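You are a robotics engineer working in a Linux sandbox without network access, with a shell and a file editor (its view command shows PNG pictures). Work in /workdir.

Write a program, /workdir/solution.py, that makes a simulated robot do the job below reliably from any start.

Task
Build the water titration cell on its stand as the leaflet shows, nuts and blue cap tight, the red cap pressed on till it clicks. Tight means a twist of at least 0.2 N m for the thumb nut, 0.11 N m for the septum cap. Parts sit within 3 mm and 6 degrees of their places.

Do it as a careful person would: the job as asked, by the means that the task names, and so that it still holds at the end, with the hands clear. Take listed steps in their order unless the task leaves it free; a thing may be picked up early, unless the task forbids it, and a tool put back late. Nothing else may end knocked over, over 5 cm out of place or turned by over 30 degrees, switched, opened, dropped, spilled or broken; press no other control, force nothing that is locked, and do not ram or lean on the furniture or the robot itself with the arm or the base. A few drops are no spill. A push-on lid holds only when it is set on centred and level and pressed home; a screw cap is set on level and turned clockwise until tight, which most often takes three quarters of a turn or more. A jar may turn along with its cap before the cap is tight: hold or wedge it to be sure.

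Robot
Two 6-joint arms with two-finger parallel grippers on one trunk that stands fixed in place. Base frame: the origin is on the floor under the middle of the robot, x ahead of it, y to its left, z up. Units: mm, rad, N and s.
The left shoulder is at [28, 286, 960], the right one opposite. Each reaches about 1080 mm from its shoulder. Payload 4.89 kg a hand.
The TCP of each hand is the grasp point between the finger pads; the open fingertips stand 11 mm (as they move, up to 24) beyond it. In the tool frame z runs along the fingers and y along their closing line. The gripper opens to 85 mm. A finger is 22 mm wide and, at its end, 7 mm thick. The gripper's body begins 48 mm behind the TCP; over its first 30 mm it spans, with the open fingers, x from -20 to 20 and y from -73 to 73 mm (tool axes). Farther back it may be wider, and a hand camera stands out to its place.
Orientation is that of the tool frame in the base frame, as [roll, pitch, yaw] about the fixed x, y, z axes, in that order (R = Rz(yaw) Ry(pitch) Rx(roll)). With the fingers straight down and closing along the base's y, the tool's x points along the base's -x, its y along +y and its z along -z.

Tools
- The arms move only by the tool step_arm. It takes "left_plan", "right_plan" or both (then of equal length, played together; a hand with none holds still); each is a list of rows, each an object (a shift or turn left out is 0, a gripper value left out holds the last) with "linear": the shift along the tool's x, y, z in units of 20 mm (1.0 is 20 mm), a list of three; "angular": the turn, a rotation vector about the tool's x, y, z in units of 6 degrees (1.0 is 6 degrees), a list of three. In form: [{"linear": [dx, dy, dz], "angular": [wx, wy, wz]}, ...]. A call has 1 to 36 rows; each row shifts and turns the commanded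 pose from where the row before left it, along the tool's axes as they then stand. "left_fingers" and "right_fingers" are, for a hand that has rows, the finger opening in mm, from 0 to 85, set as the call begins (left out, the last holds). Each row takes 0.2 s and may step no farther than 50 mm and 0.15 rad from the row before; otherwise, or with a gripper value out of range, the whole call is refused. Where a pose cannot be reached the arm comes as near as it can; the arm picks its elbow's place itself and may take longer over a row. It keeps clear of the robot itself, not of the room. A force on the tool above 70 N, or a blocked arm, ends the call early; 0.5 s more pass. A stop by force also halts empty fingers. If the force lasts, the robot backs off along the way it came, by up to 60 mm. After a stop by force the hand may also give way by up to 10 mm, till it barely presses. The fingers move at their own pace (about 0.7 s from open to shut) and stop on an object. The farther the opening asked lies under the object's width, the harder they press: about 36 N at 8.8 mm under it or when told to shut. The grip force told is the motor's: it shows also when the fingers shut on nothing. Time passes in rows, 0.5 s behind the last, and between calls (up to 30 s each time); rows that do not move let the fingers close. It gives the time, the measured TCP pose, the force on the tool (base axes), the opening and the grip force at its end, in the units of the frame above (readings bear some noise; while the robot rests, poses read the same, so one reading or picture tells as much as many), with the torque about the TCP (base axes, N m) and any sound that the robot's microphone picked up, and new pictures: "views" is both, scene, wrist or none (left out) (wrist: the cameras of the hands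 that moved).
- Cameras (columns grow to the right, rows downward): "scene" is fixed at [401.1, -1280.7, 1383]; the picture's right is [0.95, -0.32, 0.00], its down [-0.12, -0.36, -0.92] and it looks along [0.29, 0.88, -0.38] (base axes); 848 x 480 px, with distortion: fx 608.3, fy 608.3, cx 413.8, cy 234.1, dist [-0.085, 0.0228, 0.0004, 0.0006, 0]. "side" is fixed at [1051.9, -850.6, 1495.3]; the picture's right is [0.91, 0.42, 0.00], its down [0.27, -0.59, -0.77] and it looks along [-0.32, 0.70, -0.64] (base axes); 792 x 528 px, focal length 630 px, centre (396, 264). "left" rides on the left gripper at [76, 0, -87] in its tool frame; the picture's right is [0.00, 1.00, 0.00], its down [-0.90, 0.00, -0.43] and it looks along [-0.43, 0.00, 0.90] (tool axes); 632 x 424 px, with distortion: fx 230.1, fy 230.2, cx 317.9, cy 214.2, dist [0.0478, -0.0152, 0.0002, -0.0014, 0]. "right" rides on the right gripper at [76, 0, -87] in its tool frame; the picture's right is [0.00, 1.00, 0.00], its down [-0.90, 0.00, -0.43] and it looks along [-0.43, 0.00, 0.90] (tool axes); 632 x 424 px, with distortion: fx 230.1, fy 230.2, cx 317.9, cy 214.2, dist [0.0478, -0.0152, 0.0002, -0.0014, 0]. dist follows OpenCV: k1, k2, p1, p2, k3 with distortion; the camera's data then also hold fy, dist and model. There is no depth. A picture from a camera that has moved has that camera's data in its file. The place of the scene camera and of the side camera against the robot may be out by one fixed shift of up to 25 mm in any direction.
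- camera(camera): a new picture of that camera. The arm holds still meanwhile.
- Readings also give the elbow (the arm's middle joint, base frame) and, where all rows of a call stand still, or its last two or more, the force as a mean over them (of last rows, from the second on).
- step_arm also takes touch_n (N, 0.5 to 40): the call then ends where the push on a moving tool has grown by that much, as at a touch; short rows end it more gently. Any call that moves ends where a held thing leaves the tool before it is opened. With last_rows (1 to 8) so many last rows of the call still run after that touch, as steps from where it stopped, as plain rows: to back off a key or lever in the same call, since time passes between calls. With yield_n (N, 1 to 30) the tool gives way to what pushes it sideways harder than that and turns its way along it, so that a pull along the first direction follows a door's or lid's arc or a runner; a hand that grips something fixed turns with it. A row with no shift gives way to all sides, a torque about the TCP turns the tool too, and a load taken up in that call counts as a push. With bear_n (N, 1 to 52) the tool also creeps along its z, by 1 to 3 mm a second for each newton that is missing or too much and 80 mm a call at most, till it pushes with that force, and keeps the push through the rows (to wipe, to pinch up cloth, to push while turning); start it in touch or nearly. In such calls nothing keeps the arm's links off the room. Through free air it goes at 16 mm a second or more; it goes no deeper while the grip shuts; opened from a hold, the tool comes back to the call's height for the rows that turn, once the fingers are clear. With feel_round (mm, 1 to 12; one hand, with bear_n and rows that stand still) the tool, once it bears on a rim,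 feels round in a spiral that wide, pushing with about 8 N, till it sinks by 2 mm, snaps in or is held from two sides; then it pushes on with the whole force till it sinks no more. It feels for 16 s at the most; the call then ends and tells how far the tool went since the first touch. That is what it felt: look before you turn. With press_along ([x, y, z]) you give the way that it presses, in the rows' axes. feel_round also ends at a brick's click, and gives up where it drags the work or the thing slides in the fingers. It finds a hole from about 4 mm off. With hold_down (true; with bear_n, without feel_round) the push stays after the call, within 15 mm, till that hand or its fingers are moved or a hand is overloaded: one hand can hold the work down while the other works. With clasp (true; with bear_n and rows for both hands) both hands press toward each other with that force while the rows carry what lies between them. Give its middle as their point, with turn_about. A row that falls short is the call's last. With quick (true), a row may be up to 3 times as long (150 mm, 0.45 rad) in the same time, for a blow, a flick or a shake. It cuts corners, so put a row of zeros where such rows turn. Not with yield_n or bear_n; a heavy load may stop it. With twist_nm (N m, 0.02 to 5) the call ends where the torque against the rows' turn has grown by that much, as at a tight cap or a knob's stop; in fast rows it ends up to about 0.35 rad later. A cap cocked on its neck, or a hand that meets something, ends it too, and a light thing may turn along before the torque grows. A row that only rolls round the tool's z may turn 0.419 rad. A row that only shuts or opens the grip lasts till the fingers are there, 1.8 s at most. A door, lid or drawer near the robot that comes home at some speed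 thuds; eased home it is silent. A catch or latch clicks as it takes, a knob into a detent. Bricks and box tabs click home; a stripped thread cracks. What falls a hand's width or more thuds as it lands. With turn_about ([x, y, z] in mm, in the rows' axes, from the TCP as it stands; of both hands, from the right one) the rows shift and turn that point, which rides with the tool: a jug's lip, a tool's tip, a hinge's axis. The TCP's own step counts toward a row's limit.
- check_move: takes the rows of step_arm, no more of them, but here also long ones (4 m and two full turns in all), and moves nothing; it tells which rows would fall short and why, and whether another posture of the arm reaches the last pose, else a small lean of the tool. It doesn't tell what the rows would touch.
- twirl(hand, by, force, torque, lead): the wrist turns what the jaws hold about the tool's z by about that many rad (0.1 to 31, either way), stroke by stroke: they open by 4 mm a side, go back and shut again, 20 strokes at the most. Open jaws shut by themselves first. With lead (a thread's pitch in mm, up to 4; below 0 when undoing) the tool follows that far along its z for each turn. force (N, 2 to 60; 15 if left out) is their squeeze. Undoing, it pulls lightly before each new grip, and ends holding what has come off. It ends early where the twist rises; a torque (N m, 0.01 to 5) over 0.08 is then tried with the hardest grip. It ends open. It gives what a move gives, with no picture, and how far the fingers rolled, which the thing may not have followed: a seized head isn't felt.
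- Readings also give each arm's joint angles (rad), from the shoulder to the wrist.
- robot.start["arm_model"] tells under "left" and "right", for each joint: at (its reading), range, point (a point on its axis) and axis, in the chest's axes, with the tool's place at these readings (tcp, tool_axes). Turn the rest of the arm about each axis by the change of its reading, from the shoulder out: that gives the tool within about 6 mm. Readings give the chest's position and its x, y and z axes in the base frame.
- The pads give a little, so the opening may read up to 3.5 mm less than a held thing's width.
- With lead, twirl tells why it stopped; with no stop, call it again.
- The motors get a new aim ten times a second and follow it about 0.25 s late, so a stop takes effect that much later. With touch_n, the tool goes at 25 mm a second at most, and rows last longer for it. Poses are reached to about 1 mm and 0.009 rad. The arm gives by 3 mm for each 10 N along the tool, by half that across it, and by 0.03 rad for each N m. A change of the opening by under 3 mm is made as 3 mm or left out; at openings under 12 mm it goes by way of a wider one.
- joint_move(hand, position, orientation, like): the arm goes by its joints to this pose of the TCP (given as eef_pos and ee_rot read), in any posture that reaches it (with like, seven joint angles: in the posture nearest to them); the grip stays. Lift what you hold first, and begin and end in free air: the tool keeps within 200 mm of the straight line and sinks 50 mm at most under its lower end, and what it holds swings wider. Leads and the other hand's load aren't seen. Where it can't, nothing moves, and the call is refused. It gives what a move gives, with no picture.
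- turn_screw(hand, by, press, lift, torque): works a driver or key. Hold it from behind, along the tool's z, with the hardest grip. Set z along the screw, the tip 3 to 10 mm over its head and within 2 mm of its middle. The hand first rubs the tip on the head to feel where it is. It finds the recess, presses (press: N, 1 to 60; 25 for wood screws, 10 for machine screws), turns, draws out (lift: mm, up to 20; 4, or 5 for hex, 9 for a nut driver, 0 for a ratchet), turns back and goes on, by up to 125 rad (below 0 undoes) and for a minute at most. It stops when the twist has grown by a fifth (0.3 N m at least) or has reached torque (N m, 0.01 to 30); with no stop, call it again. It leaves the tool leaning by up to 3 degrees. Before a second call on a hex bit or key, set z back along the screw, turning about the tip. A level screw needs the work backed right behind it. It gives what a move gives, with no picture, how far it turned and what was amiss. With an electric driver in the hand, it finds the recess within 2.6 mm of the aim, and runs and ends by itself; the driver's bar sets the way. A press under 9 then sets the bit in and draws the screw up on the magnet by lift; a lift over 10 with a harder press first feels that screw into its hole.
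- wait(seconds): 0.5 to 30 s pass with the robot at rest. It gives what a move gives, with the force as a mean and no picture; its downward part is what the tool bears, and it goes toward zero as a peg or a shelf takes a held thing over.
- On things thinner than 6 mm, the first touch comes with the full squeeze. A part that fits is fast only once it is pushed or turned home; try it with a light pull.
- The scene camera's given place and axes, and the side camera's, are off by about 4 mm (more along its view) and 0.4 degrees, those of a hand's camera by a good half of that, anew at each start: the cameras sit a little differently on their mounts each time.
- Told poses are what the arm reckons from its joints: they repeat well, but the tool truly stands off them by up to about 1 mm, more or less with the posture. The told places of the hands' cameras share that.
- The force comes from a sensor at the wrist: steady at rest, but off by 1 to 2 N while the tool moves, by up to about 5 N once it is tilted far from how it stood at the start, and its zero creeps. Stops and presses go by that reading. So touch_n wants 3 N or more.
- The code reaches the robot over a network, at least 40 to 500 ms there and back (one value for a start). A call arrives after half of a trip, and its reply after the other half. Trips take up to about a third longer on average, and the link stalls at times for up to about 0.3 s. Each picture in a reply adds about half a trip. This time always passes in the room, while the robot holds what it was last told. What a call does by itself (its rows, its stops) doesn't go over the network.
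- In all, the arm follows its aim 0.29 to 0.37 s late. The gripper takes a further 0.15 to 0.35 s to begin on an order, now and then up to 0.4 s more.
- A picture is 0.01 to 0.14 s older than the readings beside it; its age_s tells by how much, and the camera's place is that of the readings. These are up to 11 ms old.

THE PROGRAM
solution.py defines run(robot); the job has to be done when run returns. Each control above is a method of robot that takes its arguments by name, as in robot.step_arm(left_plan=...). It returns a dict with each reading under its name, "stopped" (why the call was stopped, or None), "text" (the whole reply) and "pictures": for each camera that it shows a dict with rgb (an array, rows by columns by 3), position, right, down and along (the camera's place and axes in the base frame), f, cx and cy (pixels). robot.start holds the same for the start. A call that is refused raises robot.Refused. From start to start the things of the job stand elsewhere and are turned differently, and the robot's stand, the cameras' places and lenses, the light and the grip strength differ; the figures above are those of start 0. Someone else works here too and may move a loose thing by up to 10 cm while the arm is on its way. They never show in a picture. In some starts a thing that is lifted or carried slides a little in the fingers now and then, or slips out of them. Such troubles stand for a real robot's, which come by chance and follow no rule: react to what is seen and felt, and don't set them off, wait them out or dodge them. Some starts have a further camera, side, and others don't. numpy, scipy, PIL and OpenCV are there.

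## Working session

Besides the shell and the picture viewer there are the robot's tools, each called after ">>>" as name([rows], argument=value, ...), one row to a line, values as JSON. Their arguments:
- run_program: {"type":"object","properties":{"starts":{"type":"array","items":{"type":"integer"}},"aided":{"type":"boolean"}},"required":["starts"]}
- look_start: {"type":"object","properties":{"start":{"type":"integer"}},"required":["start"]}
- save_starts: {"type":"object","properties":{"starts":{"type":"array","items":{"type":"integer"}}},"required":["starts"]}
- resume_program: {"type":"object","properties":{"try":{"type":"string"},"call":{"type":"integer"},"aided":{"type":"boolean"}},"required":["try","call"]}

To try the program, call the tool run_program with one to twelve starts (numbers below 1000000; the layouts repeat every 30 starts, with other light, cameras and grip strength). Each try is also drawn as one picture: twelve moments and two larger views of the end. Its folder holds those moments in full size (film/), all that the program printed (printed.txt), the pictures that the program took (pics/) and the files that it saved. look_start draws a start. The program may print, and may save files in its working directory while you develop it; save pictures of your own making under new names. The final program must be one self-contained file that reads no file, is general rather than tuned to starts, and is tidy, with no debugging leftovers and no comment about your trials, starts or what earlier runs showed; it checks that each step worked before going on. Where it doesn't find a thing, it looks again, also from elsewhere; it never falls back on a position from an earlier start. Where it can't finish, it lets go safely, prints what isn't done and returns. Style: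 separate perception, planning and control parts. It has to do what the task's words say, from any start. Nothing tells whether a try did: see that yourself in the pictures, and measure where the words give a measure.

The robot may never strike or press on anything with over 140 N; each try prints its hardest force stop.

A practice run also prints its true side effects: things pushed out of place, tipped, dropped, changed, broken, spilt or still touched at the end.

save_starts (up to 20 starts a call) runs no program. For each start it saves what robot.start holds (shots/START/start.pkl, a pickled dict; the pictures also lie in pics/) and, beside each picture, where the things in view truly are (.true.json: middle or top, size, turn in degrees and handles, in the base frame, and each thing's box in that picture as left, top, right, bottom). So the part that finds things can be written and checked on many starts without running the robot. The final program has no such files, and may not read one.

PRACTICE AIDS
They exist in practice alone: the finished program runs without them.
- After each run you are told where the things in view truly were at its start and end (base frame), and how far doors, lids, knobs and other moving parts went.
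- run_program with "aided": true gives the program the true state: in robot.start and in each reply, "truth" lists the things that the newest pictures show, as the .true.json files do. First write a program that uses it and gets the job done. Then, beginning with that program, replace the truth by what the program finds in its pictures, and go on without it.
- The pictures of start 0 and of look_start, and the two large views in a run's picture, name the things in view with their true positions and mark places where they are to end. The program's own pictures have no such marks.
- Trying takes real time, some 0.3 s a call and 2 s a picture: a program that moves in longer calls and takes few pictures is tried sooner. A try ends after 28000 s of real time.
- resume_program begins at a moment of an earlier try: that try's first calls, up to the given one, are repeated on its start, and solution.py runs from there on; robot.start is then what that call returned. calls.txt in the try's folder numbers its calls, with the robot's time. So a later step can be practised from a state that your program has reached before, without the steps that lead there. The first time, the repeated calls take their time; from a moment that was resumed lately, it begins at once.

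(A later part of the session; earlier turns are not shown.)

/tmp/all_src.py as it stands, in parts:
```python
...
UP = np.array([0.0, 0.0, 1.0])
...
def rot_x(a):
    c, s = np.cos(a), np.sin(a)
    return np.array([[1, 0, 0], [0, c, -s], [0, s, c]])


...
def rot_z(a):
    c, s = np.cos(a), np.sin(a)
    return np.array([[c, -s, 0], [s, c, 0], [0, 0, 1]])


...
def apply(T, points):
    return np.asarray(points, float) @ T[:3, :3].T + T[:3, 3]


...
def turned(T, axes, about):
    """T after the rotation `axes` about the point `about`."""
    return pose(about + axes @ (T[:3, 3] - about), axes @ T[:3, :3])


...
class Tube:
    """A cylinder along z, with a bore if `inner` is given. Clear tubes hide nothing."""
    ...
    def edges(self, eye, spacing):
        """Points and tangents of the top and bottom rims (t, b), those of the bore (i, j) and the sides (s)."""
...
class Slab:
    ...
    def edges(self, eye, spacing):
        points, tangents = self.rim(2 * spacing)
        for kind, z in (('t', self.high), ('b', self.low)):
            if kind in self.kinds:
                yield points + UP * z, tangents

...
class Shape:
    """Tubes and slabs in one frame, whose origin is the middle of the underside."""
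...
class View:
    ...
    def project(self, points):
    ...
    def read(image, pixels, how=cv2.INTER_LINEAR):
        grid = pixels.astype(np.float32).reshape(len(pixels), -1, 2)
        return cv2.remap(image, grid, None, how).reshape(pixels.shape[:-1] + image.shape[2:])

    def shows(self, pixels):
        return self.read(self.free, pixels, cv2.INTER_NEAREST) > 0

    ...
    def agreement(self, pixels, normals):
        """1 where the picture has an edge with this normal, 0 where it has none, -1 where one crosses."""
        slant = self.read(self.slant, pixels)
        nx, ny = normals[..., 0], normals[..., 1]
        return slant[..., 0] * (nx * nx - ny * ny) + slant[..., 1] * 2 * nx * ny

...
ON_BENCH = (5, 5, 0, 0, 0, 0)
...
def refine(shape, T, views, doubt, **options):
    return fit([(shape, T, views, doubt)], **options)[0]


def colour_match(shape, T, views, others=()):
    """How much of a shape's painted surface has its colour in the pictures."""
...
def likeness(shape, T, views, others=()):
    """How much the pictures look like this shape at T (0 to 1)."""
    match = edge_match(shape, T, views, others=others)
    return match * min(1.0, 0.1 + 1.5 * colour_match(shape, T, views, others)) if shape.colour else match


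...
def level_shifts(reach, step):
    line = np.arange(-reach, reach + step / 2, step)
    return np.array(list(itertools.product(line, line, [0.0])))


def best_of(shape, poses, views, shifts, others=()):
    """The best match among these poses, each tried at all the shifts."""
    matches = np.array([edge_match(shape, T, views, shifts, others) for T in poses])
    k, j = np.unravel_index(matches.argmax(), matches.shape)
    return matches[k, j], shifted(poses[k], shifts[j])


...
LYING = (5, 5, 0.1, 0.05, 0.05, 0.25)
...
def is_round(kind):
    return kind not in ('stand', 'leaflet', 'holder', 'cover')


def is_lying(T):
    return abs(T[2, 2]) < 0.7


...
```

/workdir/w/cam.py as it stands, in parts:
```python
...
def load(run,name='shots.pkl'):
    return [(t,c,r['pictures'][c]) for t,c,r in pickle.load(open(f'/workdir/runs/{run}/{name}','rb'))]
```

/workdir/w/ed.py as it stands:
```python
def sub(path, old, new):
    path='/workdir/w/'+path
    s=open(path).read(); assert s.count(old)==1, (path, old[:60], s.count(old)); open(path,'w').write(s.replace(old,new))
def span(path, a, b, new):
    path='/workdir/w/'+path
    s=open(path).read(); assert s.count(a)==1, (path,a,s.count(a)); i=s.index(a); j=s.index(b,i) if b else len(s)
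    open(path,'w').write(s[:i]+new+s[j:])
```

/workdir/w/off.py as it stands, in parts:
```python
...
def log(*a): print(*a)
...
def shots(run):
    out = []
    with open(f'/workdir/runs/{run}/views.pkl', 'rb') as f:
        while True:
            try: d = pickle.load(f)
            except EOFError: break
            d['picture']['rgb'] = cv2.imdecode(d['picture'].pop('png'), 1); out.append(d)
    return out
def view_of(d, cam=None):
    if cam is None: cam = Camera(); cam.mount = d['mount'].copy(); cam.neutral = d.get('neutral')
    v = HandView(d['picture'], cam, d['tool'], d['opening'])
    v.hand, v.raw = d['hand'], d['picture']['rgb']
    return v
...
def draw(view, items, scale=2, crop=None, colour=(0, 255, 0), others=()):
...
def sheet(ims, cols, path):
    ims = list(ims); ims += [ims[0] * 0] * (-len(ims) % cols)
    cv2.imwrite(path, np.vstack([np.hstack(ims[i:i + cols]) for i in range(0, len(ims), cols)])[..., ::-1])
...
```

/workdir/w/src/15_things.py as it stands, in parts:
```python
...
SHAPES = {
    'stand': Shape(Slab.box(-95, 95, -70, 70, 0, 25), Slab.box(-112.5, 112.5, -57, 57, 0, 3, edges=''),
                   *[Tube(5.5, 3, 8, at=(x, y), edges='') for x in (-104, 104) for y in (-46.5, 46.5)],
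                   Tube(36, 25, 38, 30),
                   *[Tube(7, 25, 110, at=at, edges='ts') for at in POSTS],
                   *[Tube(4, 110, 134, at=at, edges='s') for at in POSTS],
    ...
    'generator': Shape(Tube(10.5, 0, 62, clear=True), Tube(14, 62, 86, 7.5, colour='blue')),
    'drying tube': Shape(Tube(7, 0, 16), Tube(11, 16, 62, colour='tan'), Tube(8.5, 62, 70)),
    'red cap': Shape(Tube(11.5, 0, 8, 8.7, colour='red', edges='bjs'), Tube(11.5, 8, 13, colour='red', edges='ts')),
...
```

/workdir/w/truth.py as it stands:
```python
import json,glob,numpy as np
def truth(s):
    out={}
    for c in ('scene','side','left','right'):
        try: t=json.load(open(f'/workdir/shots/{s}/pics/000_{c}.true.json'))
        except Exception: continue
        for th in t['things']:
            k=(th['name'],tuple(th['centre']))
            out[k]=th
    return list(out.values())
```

View /workdir/w/a.png

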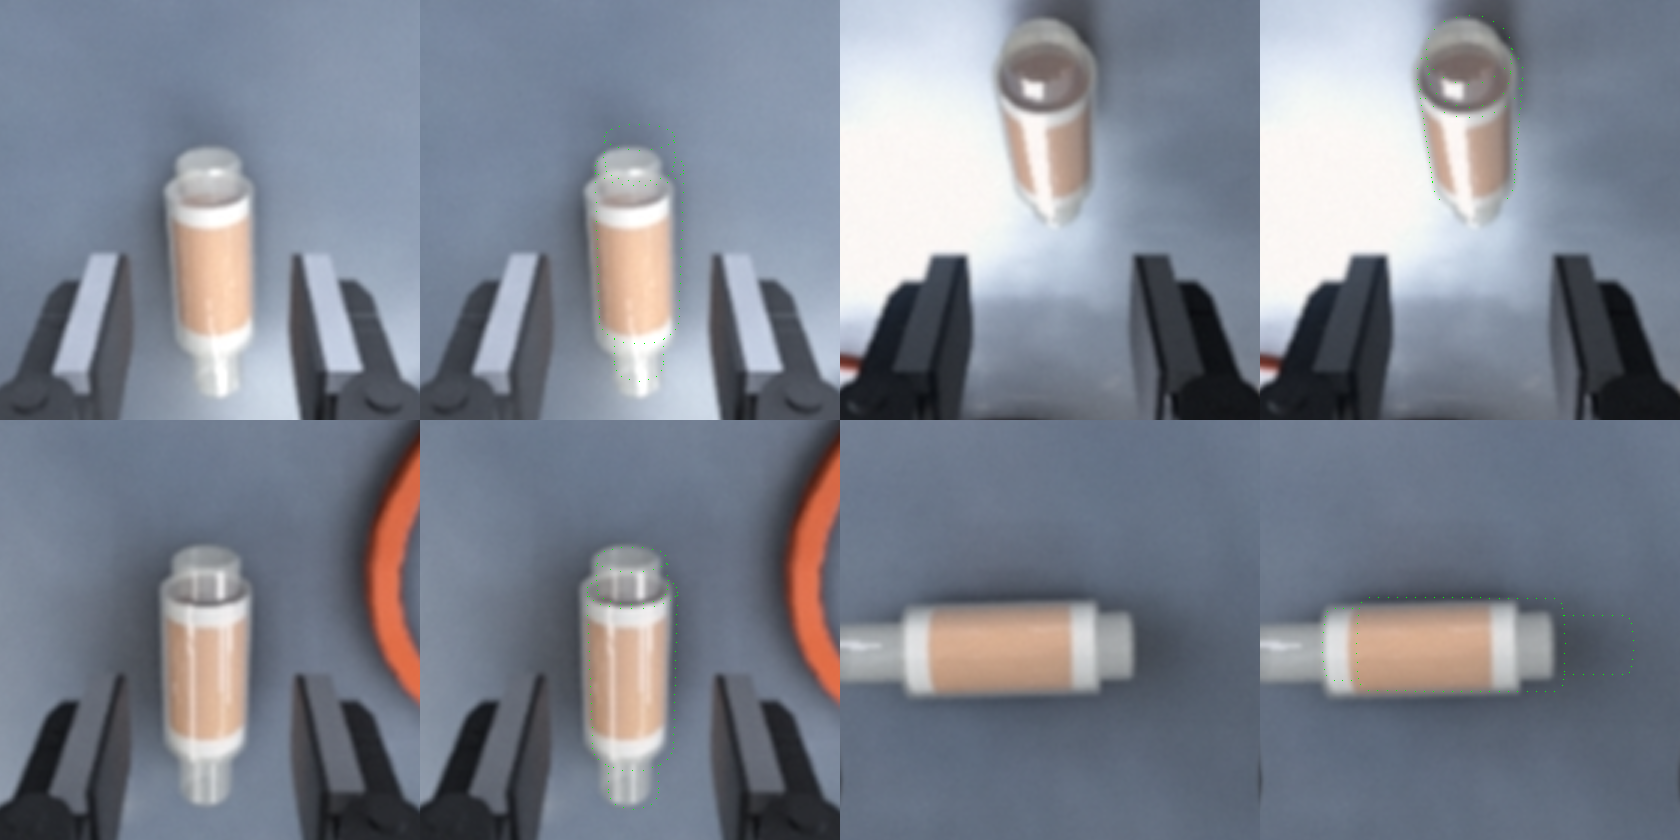

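```bash
cd /workdir/w && cat > /tmp/e.py <<'E'
import sys; sys.path.insert(0,'/workdir/w')
from ed import *
sub('src/15_things.py', """Shape(Tube(7, 0, 16), Tube(11, 16, 62, colour='tan'), Tube(8.5, 62, 70)),""",
 """Shape(Tube(7, 0, 16), Tube(11, 16, 62), Tube(11, 22, 55.5, 10.9, colour='tan', edges='tb', clear=True),
                         Tube(8.5, 62, 70)),""")
E
python3 /tmp/e.py
cat > t34.py <<'E'
from off import *
import re
# close looks at lying parts: likeness as believed / flipped
R={}
for run in sys.argv[1:]:
    D={d['n']:d for d in shots(run)}; last=None
    for l in open(f'/workdir/runs/{run}/log.txt'):
        m=re.match(r'\s+shot (\d+)',l)
        if m: last=int(m[1])
        m=re.match(r'\s+seen ([a-z ]+) \[',l)
        if m and is_round(m[1]) and m[1] not in ('cell','seal ring','stirrer'):
            k=m[1]; d=D[last]; v=view_of(d); sh=SHAPES[k]
            c=[(np.linalg.norm((T[:3,3]-d['tool'][:3,3])[:2]),i) for i,(kk,T,f,ih) in enumerate(d['things']) if kk==k and not f and T is not None]
            i=min(c)[1]; T=d['things'][i][1]; oth=[(SHAPES[kk],P) for j,(kk,P,f,ih) in enumerate(d['things']) if j!=i]
            if is_lying(T): F=turned(T,rot_z(np.pi),apply(T,sh.paint.mean(0))); db=LYING
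            elif sh.height<25: F=turned(T,rot_x(np.pi),apply(T,sh.middle)); db=ON_BENCH
            elif k=='drying tube': F=T; db=ON_BENCH
            else: continue
            a,b=[likeness(sh,refine(sh,best_of(sh,[P],[v],level_shifts(4.5,1.5),oth)[1],[v],db,others=oth,reaches=(3,2,1.5)),[v],oth) for P in (T,F)]
            R.setdefault((k,round(np.arccos(np.clip(T[2,2],-1,1))/(np.pi/2))),[]).append(f'{run[-2:].strip("t")}:{last} {a:.2f}/{b:.2f}')
for k,v in sorted(R.items()):
    if k[1] or k[0] in ('drying tube','red cap'): print(k,', '.join(v))
E
python3 t34.py 021_start{0,4,8,12,17,22} 020_start{7,9,13,18,27,6}
```

```text
('blue cap', 1) 12:43 0.72/0.77, 17:156 0.81/0.63
('blue cap', 2) 12:39 0.71/0.58, 17:152 0.77/0.65
('bush', 1) 0:80 0.32/0.26, 0:84 0.51/0.40, 8:89 0.56/0.26, 17:103 0.29/0.08, 17:115 0.40/0.27, 7:10 0.51/0.26, 7:40 0.65/0.35, 7:44 0.63/0.46, 7:48 0.61/0.43, 7:52 0.63/0.44, 7:56 0.62/0.39, 7:60 0.61/0.41, 7:64 0.61/0.41, 27:10 0.46/0.21
('bush', 2) 0:68 0.70/0.25, 8:77 0.73/0.28, 9:10 0.62/0.20, 9:11 0.66/0.26, 9:12 0.63/0.30, 9:13 0.71/0.21, 9:14 0.63/0.26, 9:15 0.69/0.23, 9:16 0.67/0.23
('drain', 1) 0:97 0.78/0.25, 12:134 0.73/0.32
('drying tube', 0) 0:121 0.61/0.61, 22:152 0.76/0.76
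('drying tube', 1) 0:116 0.53/0.50, 0:120 0.54/0.54, 0:125 0.59/0.45, 0:129 0.28/0.32, 0:133 0.28/0.28, 22:156 0.59/0.44, 13:10 0.51/0.26, 13:48 0.47/0.25, 13:52 0.49/0.26, 13:56 0.43/0.27, 13:60 0.49/0.26, 13:64 0.50/0.27, 13:68 0.49/0.25, 13:72 0.52/0.25, 18:10 0.48/0.23, 18:44 0.42/0.24, 18:56 0.44/0.27, 18:68 0.45/0.28, 18:72 0.44/0.25, 18:76 0.46/0.27, 18:80 0.44/0.28, 18:84 0.45/0.29, 27:11 0.71/0.58, 27:45 0.67/0.57, 27:49 0.63/0.57, 27:53 0.67/0.58, 27:57 0.61/0.57, 27:61 0.64/0.59, 27:65 0.64/0.58, 27:69 0.62/0.58
('generator', 1) 0:186 0.69/0.37, 0:190 0.69/0.69, 0:194 0.61/0.41, 17:161 0.58/0.54, 22:206 0.66/0.50
('indicator', 1) 17:132 0.69/0.45, 22:148 0.65/0.23
('nut', 1) 0:35 0.36/0.25, 0:47 0.47/0.41
('red cap', 0) 0:10 0.81/0.70, 0:134 0.77/0.69, 4:10 0.84/0.71, 8:10 0.81/0.71, 12:10 0.78/0.74, 17:10 0.78/0.77, 17:139 0.75/0.81, 22:10 0.75/0.67, 22:157 0.77/0.67
('red cap', 1) 4:14 0.69/0.77, 17:14 0.73/0.70, 17:18 0.81/0.80, 17:143 0.67/0.73
('septum', 1) 22:98 0.05/0.06
('septum', 2) 12:82 0.32/0.37, 12:86 0.41/0.41
('stopper', 1) 0:63 0.44/0.38, 4:35 0.54/0.55, 8:40 0.41/0.33, 8:44 0.60/0.55, 12:48 0.51/0.46, 17:39 0.67/0.28, 17:60 0.32/0.19, 17:81 0.26/0.25, 22:57 0.46/0.47
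('stopper', 2) 0:59 0.78/0.29, 22:45 0.70/0.21, 6:10 0.66/0.27, 6:11 0.68/0.22, 6:12 0.67/0.26, 6:13 0.67/0.26, 6:14 0.69/0.28, 6:15 0.65/0.25, 6:16 0.67/0.27
```

```bash
cd /workdir/w && python3 show.py 021_start17:10,14,18,139,143 021_start4:14 021_start12:39,43,82,86 021_start0:63 021_start4:35 -r 45 -s 4 -c 6 -z 75 -k none -p
```

```text
(no output)
```

View /workdir/w/a.png

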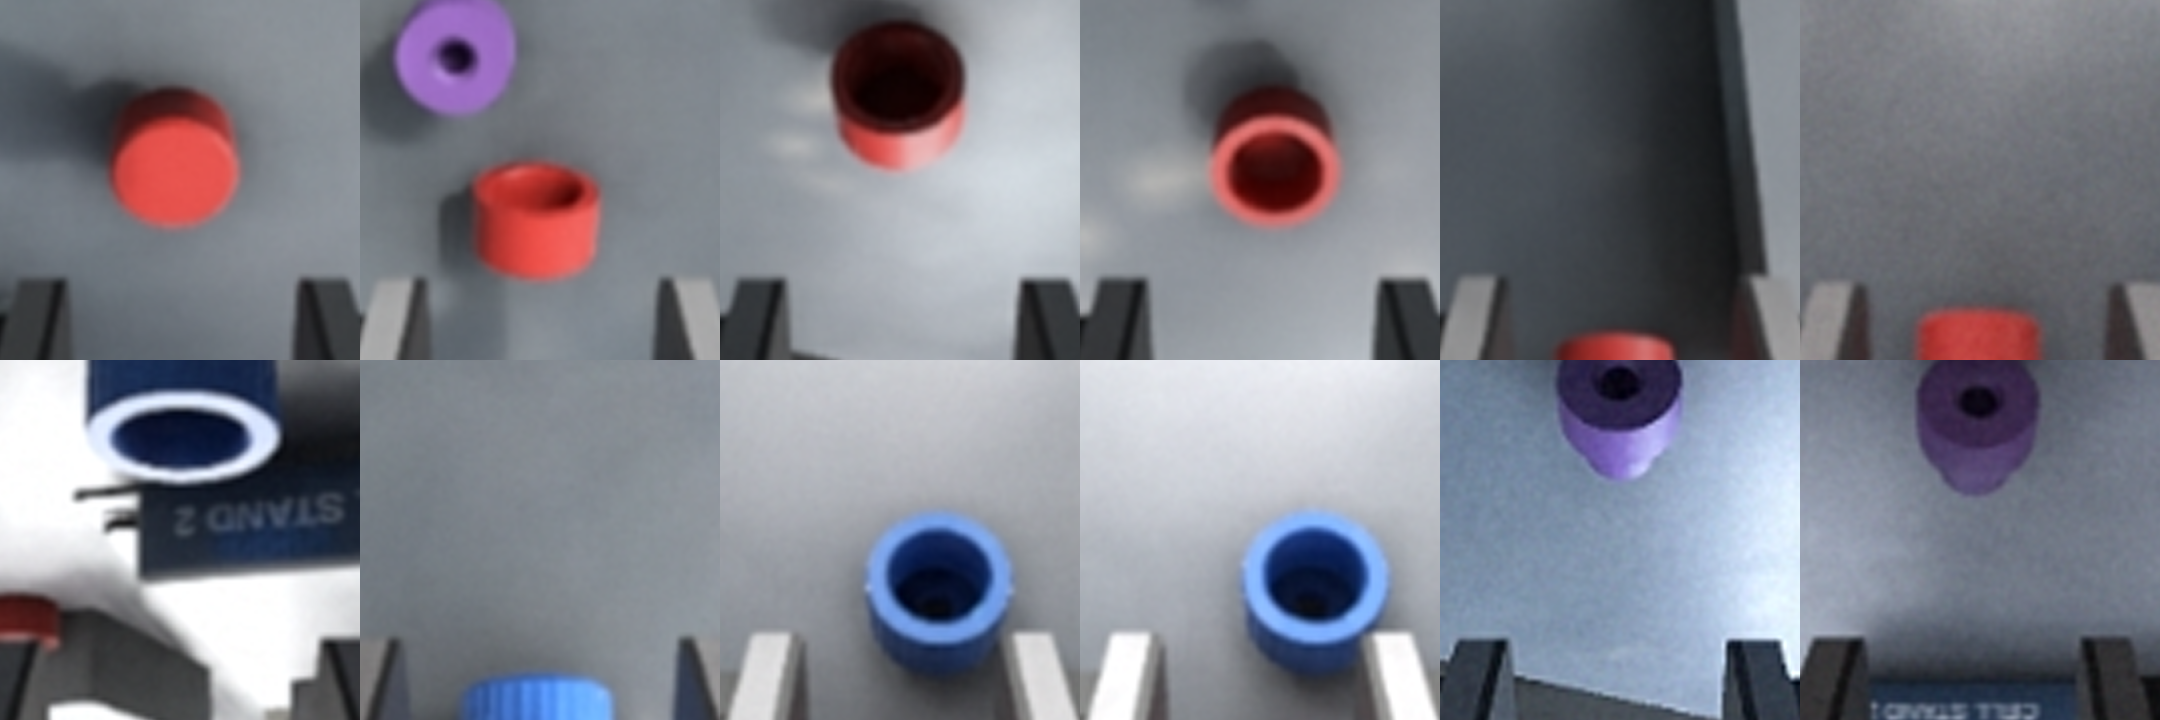

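```bash
cd /workdir/w && cat > t35.py <<'E'
from off import *
import re
def evidence(shape,T,views,others=(),c=0.3,g=6):
    tot=0
    for view in views:
        points,normals=view.edges(shape,T,others,1.5); pixels=view.project(points); s=view.shows(pixels)
        pixels,normals=pixels[s],normals[s]
        slope=np.linalg.norm(view.read(view.rgb,pixels+normals)-view.read(view.rgb,pixels-normals),axis=1)/2
        tot+=(np.maximum(view.agreement(pixels,normals),0)*np.minimum(slope/(g*view.floor),1)-c).sum()
    return tot
R={}; ims=[]
for run in sys.argv[1:]:
    D={d['n']:d for d in shots(run)}; last=None
    for l in open(f'/workdir/runs/{run}/log.txt'):
        m=re.match(r'\s+shot (\d+)',l)
        if m: last=int(m[1])
        m=re.match(r'\s+seen ([a-z ]+) \[',l)
        if m and m[1] in ('red cap','blue cap','nut','stopper','drying tube'):
            k=m[1]; d=D[last]; v=view_of(d); sh=SHAPES[k]
            c=[(np.linalg.norm((T[:3,3]-d['tool'][:3,3])[:2]),i) for i,(kk,T,f,ih) in enumerate(d['things']) if kk==k and not f and T is not None]
            i=min(c)[1]; T=d['things'][i][1]; oth=[(SHAPES[kk],P) for j,(kk,P,f,ih) in enumerate(d['things']) if j!=i]
            if is_lying(T): F=turned(T,rot_z(np.pi),apply(T,sh.paint.mean(0))); db=LYING
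            elif sh.height<25: F=turned(T,rot_x(np.pi),apply(T,sh.middle)); db=ON_BENCH
            else: continue
            if 40<last<90 and run[-2:] in ('13','18','27') and last not in (44,45,48): continue
            P=[refine(sh,best_of(sh,[P],[v],level_shifts(4.5 if sh.height<50 else 12,1.5),oth)[1],[v],db,others=oth,reaches=(3,2,1.5)) for P in (T,F)]
            a,b=[evidence(sh,Q,[v],oth,0.12,6) for Q in P]
            R.setdefault((k,round(np.arccos(np.clip(T[2,2],-1,1))/(np.pi/2))),[]).append(f'{run[-2:].strip("t")}:{last} {a:.0f}/{b:.0f}')
            if is_lying(T) and run.startswith('021'):
                im=draw(v,[(sh,P[int(b>a)])],6,(apply(T,sh.middle),32 if sh.height<50 else 64)); im=cv2.resize(im,(256,256),interpolation=cv2.INTER_AREA)
                Q=P[int(b>a)]; u=v.project(apply(Q,[sh.middle,UP*sh.height])); u=(u-v.project(apply(T,sh.middle)))*(4 if sh.height<50 else 2)+128
                cv2.arrowedLine(im,tuple(u[0].astype(int)),tuple(u[1].astype(int)),(255,255,0),1); cv2.putText(im,f'{run[-2:]}:{last} {a:.0f}/{b:.0f}',(4,14),0,0.5,(255,255,0)); ims.append(im)
for k,v in sorted(R.items()): print(k,', '.join(v))
sheet(ims,6,'a.png')
E
python3 t35.py 021_start{0,4,8,12,17,22} 020_start{13,18,27,3}
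```

```text
('blue cap', 0) 0:48 128/105, 4:19 123/102, 8:35 -18/-23, 12:35 115/95, 17:23 108/88, 17:148 115/96, 22:37 128/106, 22:173 110/157, 13:33 128/108, 18:29 120/95, 27:30 116/94, 3:32 130/109
('blue cap', 1) 12:43 91/110, 17:156 130/109
('blue cap', 2) 12:39 156/102, 17:152 148/95
('drying tube', 1) 0:116 127/112, 0:120 109/133, 0:125 139/111, 0:129 65/120, 0:133 65/103, 22:156 129/97, 13:10 98/56, 13:48 93/60, 18:10 99/55, 18:44 96/57, 27:11 155/154, 27:45 147/158
('nut', 0) 0:14 94/89, 0:175 17/18, 4:15 95/94, 8:14 92/94, 12:14 98/101, 17:19 87/98, 17:144 88/97, 22:22 94/89, 22:169 115/141, 13:23 100/93, 13:25 -17/-25, 13:29 98/101, 18:23 91/92, 18:25 100/94, 27:24 92/99, 27:26 89/100, 3:26 91/94, 3:28 91/99
('nut', 1) 0:35 42/38, 0:47 65/46
('red cap', 0) 0:10 97/107, 0:134 56/59, 4:10 97/105, 8:10 91/102, 12:10 89/109, 17:10 89/116, 17:139 83/133, 22:10 66/74, 22:157 64/73, 3:46 106/122
('red cap', 1) 4:14 66/100, 17:14 84/110, 17:18 100/135, 17:143 64/91
('stopper', 0) 0:55 73/35, 4:23 90/72, 8:36 68/40, 12:44 70/46, 17:27 70/43, 22:41 85/65, 13:35 62/37, 18:31 72/32, 27:32 76/45, 3:34 81/36
('stopper', 1) 0:63 61/63, 4:35 46/79, 8:40 41/34, 8:44 67/90, 12:48 54/53, 17:39 79/39, 17:60 44/19, 17:81 43/29, 22:57 56/85
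('stopper', 2) 0:59 140/45, 22:45 121/40
```

View /workdir/w/a.png

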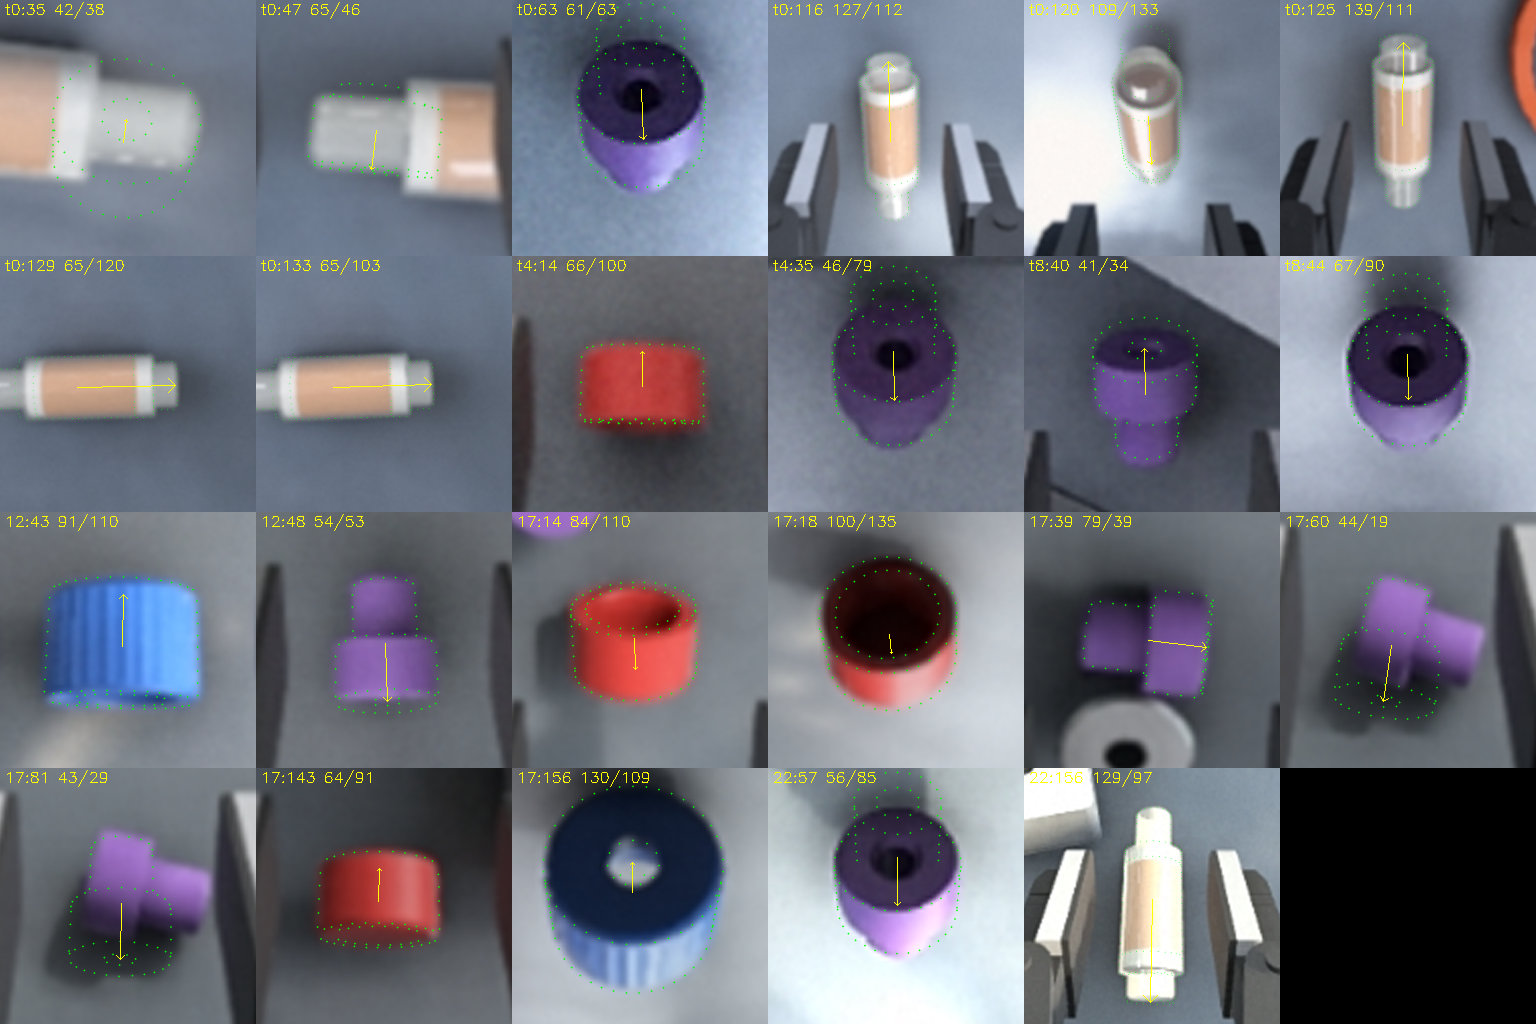

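```bash
cd /workdir/w && cat > t36.py <<'E'
from off import *
import re
WRONG={'22:173','12:43','0:129','0:133','22:169','17:139','17:14','17:18'}; SKIP={'8:35','0:175','13:25','4:14','17:143','0:35','0:47','17:60','17:81'}
def raw(shape,T,view,others):
    points,normals=view.edges(shape,T,others,1.5); pixels=view.project(points); s=view.shows(pixels)
    pixels,normals=pixels[s],normals[s]
    slope=np.linalg.norm(view.read(view.rgb,pixels+normals)-view.read(view.rgb,pixels-normals),axis=1)/2
    return view.agreement(pixels,normals),slope/view.floor,colour_match(shape,T,[view],others)
data=[]
for run in sys.argv[1:]:
    D={d['n']:d for d in shots(run)}; last=None
    for l in open(f'/workdir/runs/{run}/log.txt'):
        m=re.match(r'\s+shot (\d+)',l)
        if m: last=int(m[1])
        m=re.match(r'\s+seen ([a-z ]+) \[',l)
        if m and m[1] in ('red cap','blue cap','nut','stopper','drying tube','bush'):
            tag=f'{run.split("start")[1]}:{last}'
            if tag in SKIP or (m[1]=='bush' and tag in ('0:80','17:103','17:115')): continue
            k=m[1]; d=D[last]; v=view_of(d); sh=SHAPES[k]
            c=[(np.linalg.norm((T[:3,3]-d['tool'][:3,3])[:2]),i) for i,(kk,T,f,ih) in enumerate(d['things']) if kk==k and not f and T is not None]
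            i=min(c)[1]; T=d['things'][i][1]; oth=[(SHAPES[kk],P) for j,(kk,P,f,ih) in enumerate(d['things']) if j!=i]
            if is_lying(T): F=turned(T,rot_z(np.pi),apply(T,sh.paint.mean(0))); db=LYING
            elif sh.height<25: F=turned(T,rot_x(np.pi),apply(T,sh.middle)); db=ON_BENCH
            else: continue
            if 48<last<90 and run[-2:] in ('13','18','27'): continue
            P=[refine(sh,best_of(sh,[P],[v],level_shifts(4.5 if sh.height<50 else 12,1.5),oth)[1],[v],db,others=oth,reaches=(3,2,1.5)) for P in (T,F)]
            if tag in WRONG and run.startswith('021'): P=P[::-1]
            data.append((k,is_lying(T),tag,[raw(sh,Q,v,oth) for Q in P]))
pickle.dump(data,open('/tmp/flip.pkl','wb'))
E
python3 t36.py 021_start{0,4,8,12,17,22} 020_start{13,18,27,3,8,12,22,0}; cat > t37.py <<'E'
import pickle, numpy as np, itertools
data=pickle.load(open('/tmp/flip.pkl','rb'))
for g,c,p in itertools.product((3,6,12,20),(0.25,0.35,0.45,0.55),(1,)):
    out={}
    for k,ly,tag,P in data:
        a,b=[((np.maximum(A,0)*np.minimum(S/g,1))-c).sum()/ (len(P[0][0])+len(P[1][0]))*2 for A,S,C in P]
        out.setdefault((k,bool(ly)),[]).append(a-b)
    print(g,c,' '.join(f'{k[0][:4]}{"L" if k[1] else "S"} {min(v):+.2f}({sum(x<0 for x in v)})' for k,v in sorted(out.items())))
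E
python3 t37.py
```

```text
3 0.25 blueS +0.13(0) blueL +0.12(0) bushS +0.05(0) bushL +0.04(0) dryiL -0.06(2) nutS -0.10(6) red S -0.19(11) red L +0.14(0) stopS +0.16(0) stopL -0.20(4)
3 0.35 blueS +0.15(0) blueL +0.11(0) bushS +0.08(0) bushL +0.08(0) dryiL -0.03(1) nutS -0.06(1) red S -0.15(10) red L +0.11(0) stopS +0.19(0) stopL -0.14(3)
3 0.45 blueS +0.17(0) blueL +0.09(0) bushS +0.12(0) bushL +0.11(0) dryiL -0.00(1) nutS -0.02(1) red S -0.11(4) red L +0.07(0) stopS +0.23(0) stopL -0.08(3)
3 0.55 blueS +0.17(0) blueL +0.08(0) bushS +0.15(0) bushL +0.15(0) dryiL +0.03(0) nutS -0.01(1) red S -0.07(3) red L +0.03(0) stopS +0.26(0) stopL -0.02(1)
6 0.25 blueS +0.13(0) blueL +0.12(0) bushS +0.10(0) bushL +0.06(0) dryiL -0.05(1) nutS -0.06(4) red S -0.14(10) red L +0.13(0) stopS +0.17(0) stopL -0.14(3)
6 0.35 blueS +0.15(0) blueL +0.10(0) bushS +0.13(0) bushL +0.10(0) dryiL -0.02(1) nutS -0.03(1) red S -0.09(4) red L +0.10(0) stopS +0.20(0) stopL -0.07(3)
6 0.45 blueS +0.17(0) blueL +0.09(0) bushS +0.17(0) bushL +0.13(0) dryiL +0.01(0) nutS +0.01(0) red S -0.05(1) red L +0.06(0) stopS +0.24(0) stopL -0.01(2)
6 0.55 blueS +0.17(0) blueL +0.07(0) bushS +0.20(0) bushL +0.17(0) dryiL +0.04(0) nutS -0.01(1) red S -0.01(1) red L +0.02(0) stopS +0.27(0) stopL -0.00(1)
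12 0.25 blueS +0.14(0) blueL +0.10(0) bushS +0.07(0) bushL +0.07(0) dryiL -0.02(1) nutS -0.00(1) red S -0.05(2) red L +0.10(0) stopS +0.16(0) stopL -0.07(5)
12 0.35 blueS +0.16(0) blueL +0.08(0) bushS +0.10(0) bushL +0.11(0) dryiL +0.01(0) nutS +0.04(0) red S -0.01(1) red L +0.06(0) stopS +0.19(0) stopL -0.02(3)
12 0.45 blueS +0.18(0) blueL +0.07(0) bushS +0.14(0) bushL +0.14(0) dryiL +0.04(0) nutS +0.01(0) red S +0.03(0) red L +0.03(0) stopS +0.22(0) stopL -0.02(2)
12 0.55 blueS +0.16(0) blueL +0.05(0) bushS +0.17(0) bushL +0.14(0) dryiL +0.07(0) nutS -0.02(1) red S +0.07(0) red L -0.01(2) stopS +0.26(0) stopL -0.02(2)
20 0.25 blueS +0.13(0) blueL +0.06(0) bushS +0.07(0) bushL +0.08(0) dryiL +0.02(0) nutS +0.02(0) red S +0.00(0) red L +0.05(0) stopS +0.13(0) stopL -0.06(4)
20 0.35 blueS +0.15(0) blueL +0.05(0) bushS +0.10(0) bushL +0.09(0) dryiL +0.04(0) nutS +0.04(0) red S +0.04(0) red L +0.01(0) stopS +0.16(0) stopL -0.04(3)
20 0.45 blueS +0.16(0) blueL +0.03(0) bushS +0.13(0) bushL +0.09(0) dryiL +0.06(0) nutS +0.00(0) red S +0.08(0) red L -0.03(2) stopS +0.19(0) stopL -0.04(2)
20 0.55 blueS +0.14(0) blueL +0.02(0) bushS +0.17(0) bushL +0.09(0) dryiL +0.08(0) nutS -0.03(1) red S +0.12(0) red L -0.07(2) stopS +0.23(0) stopL -0.04(2)
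```

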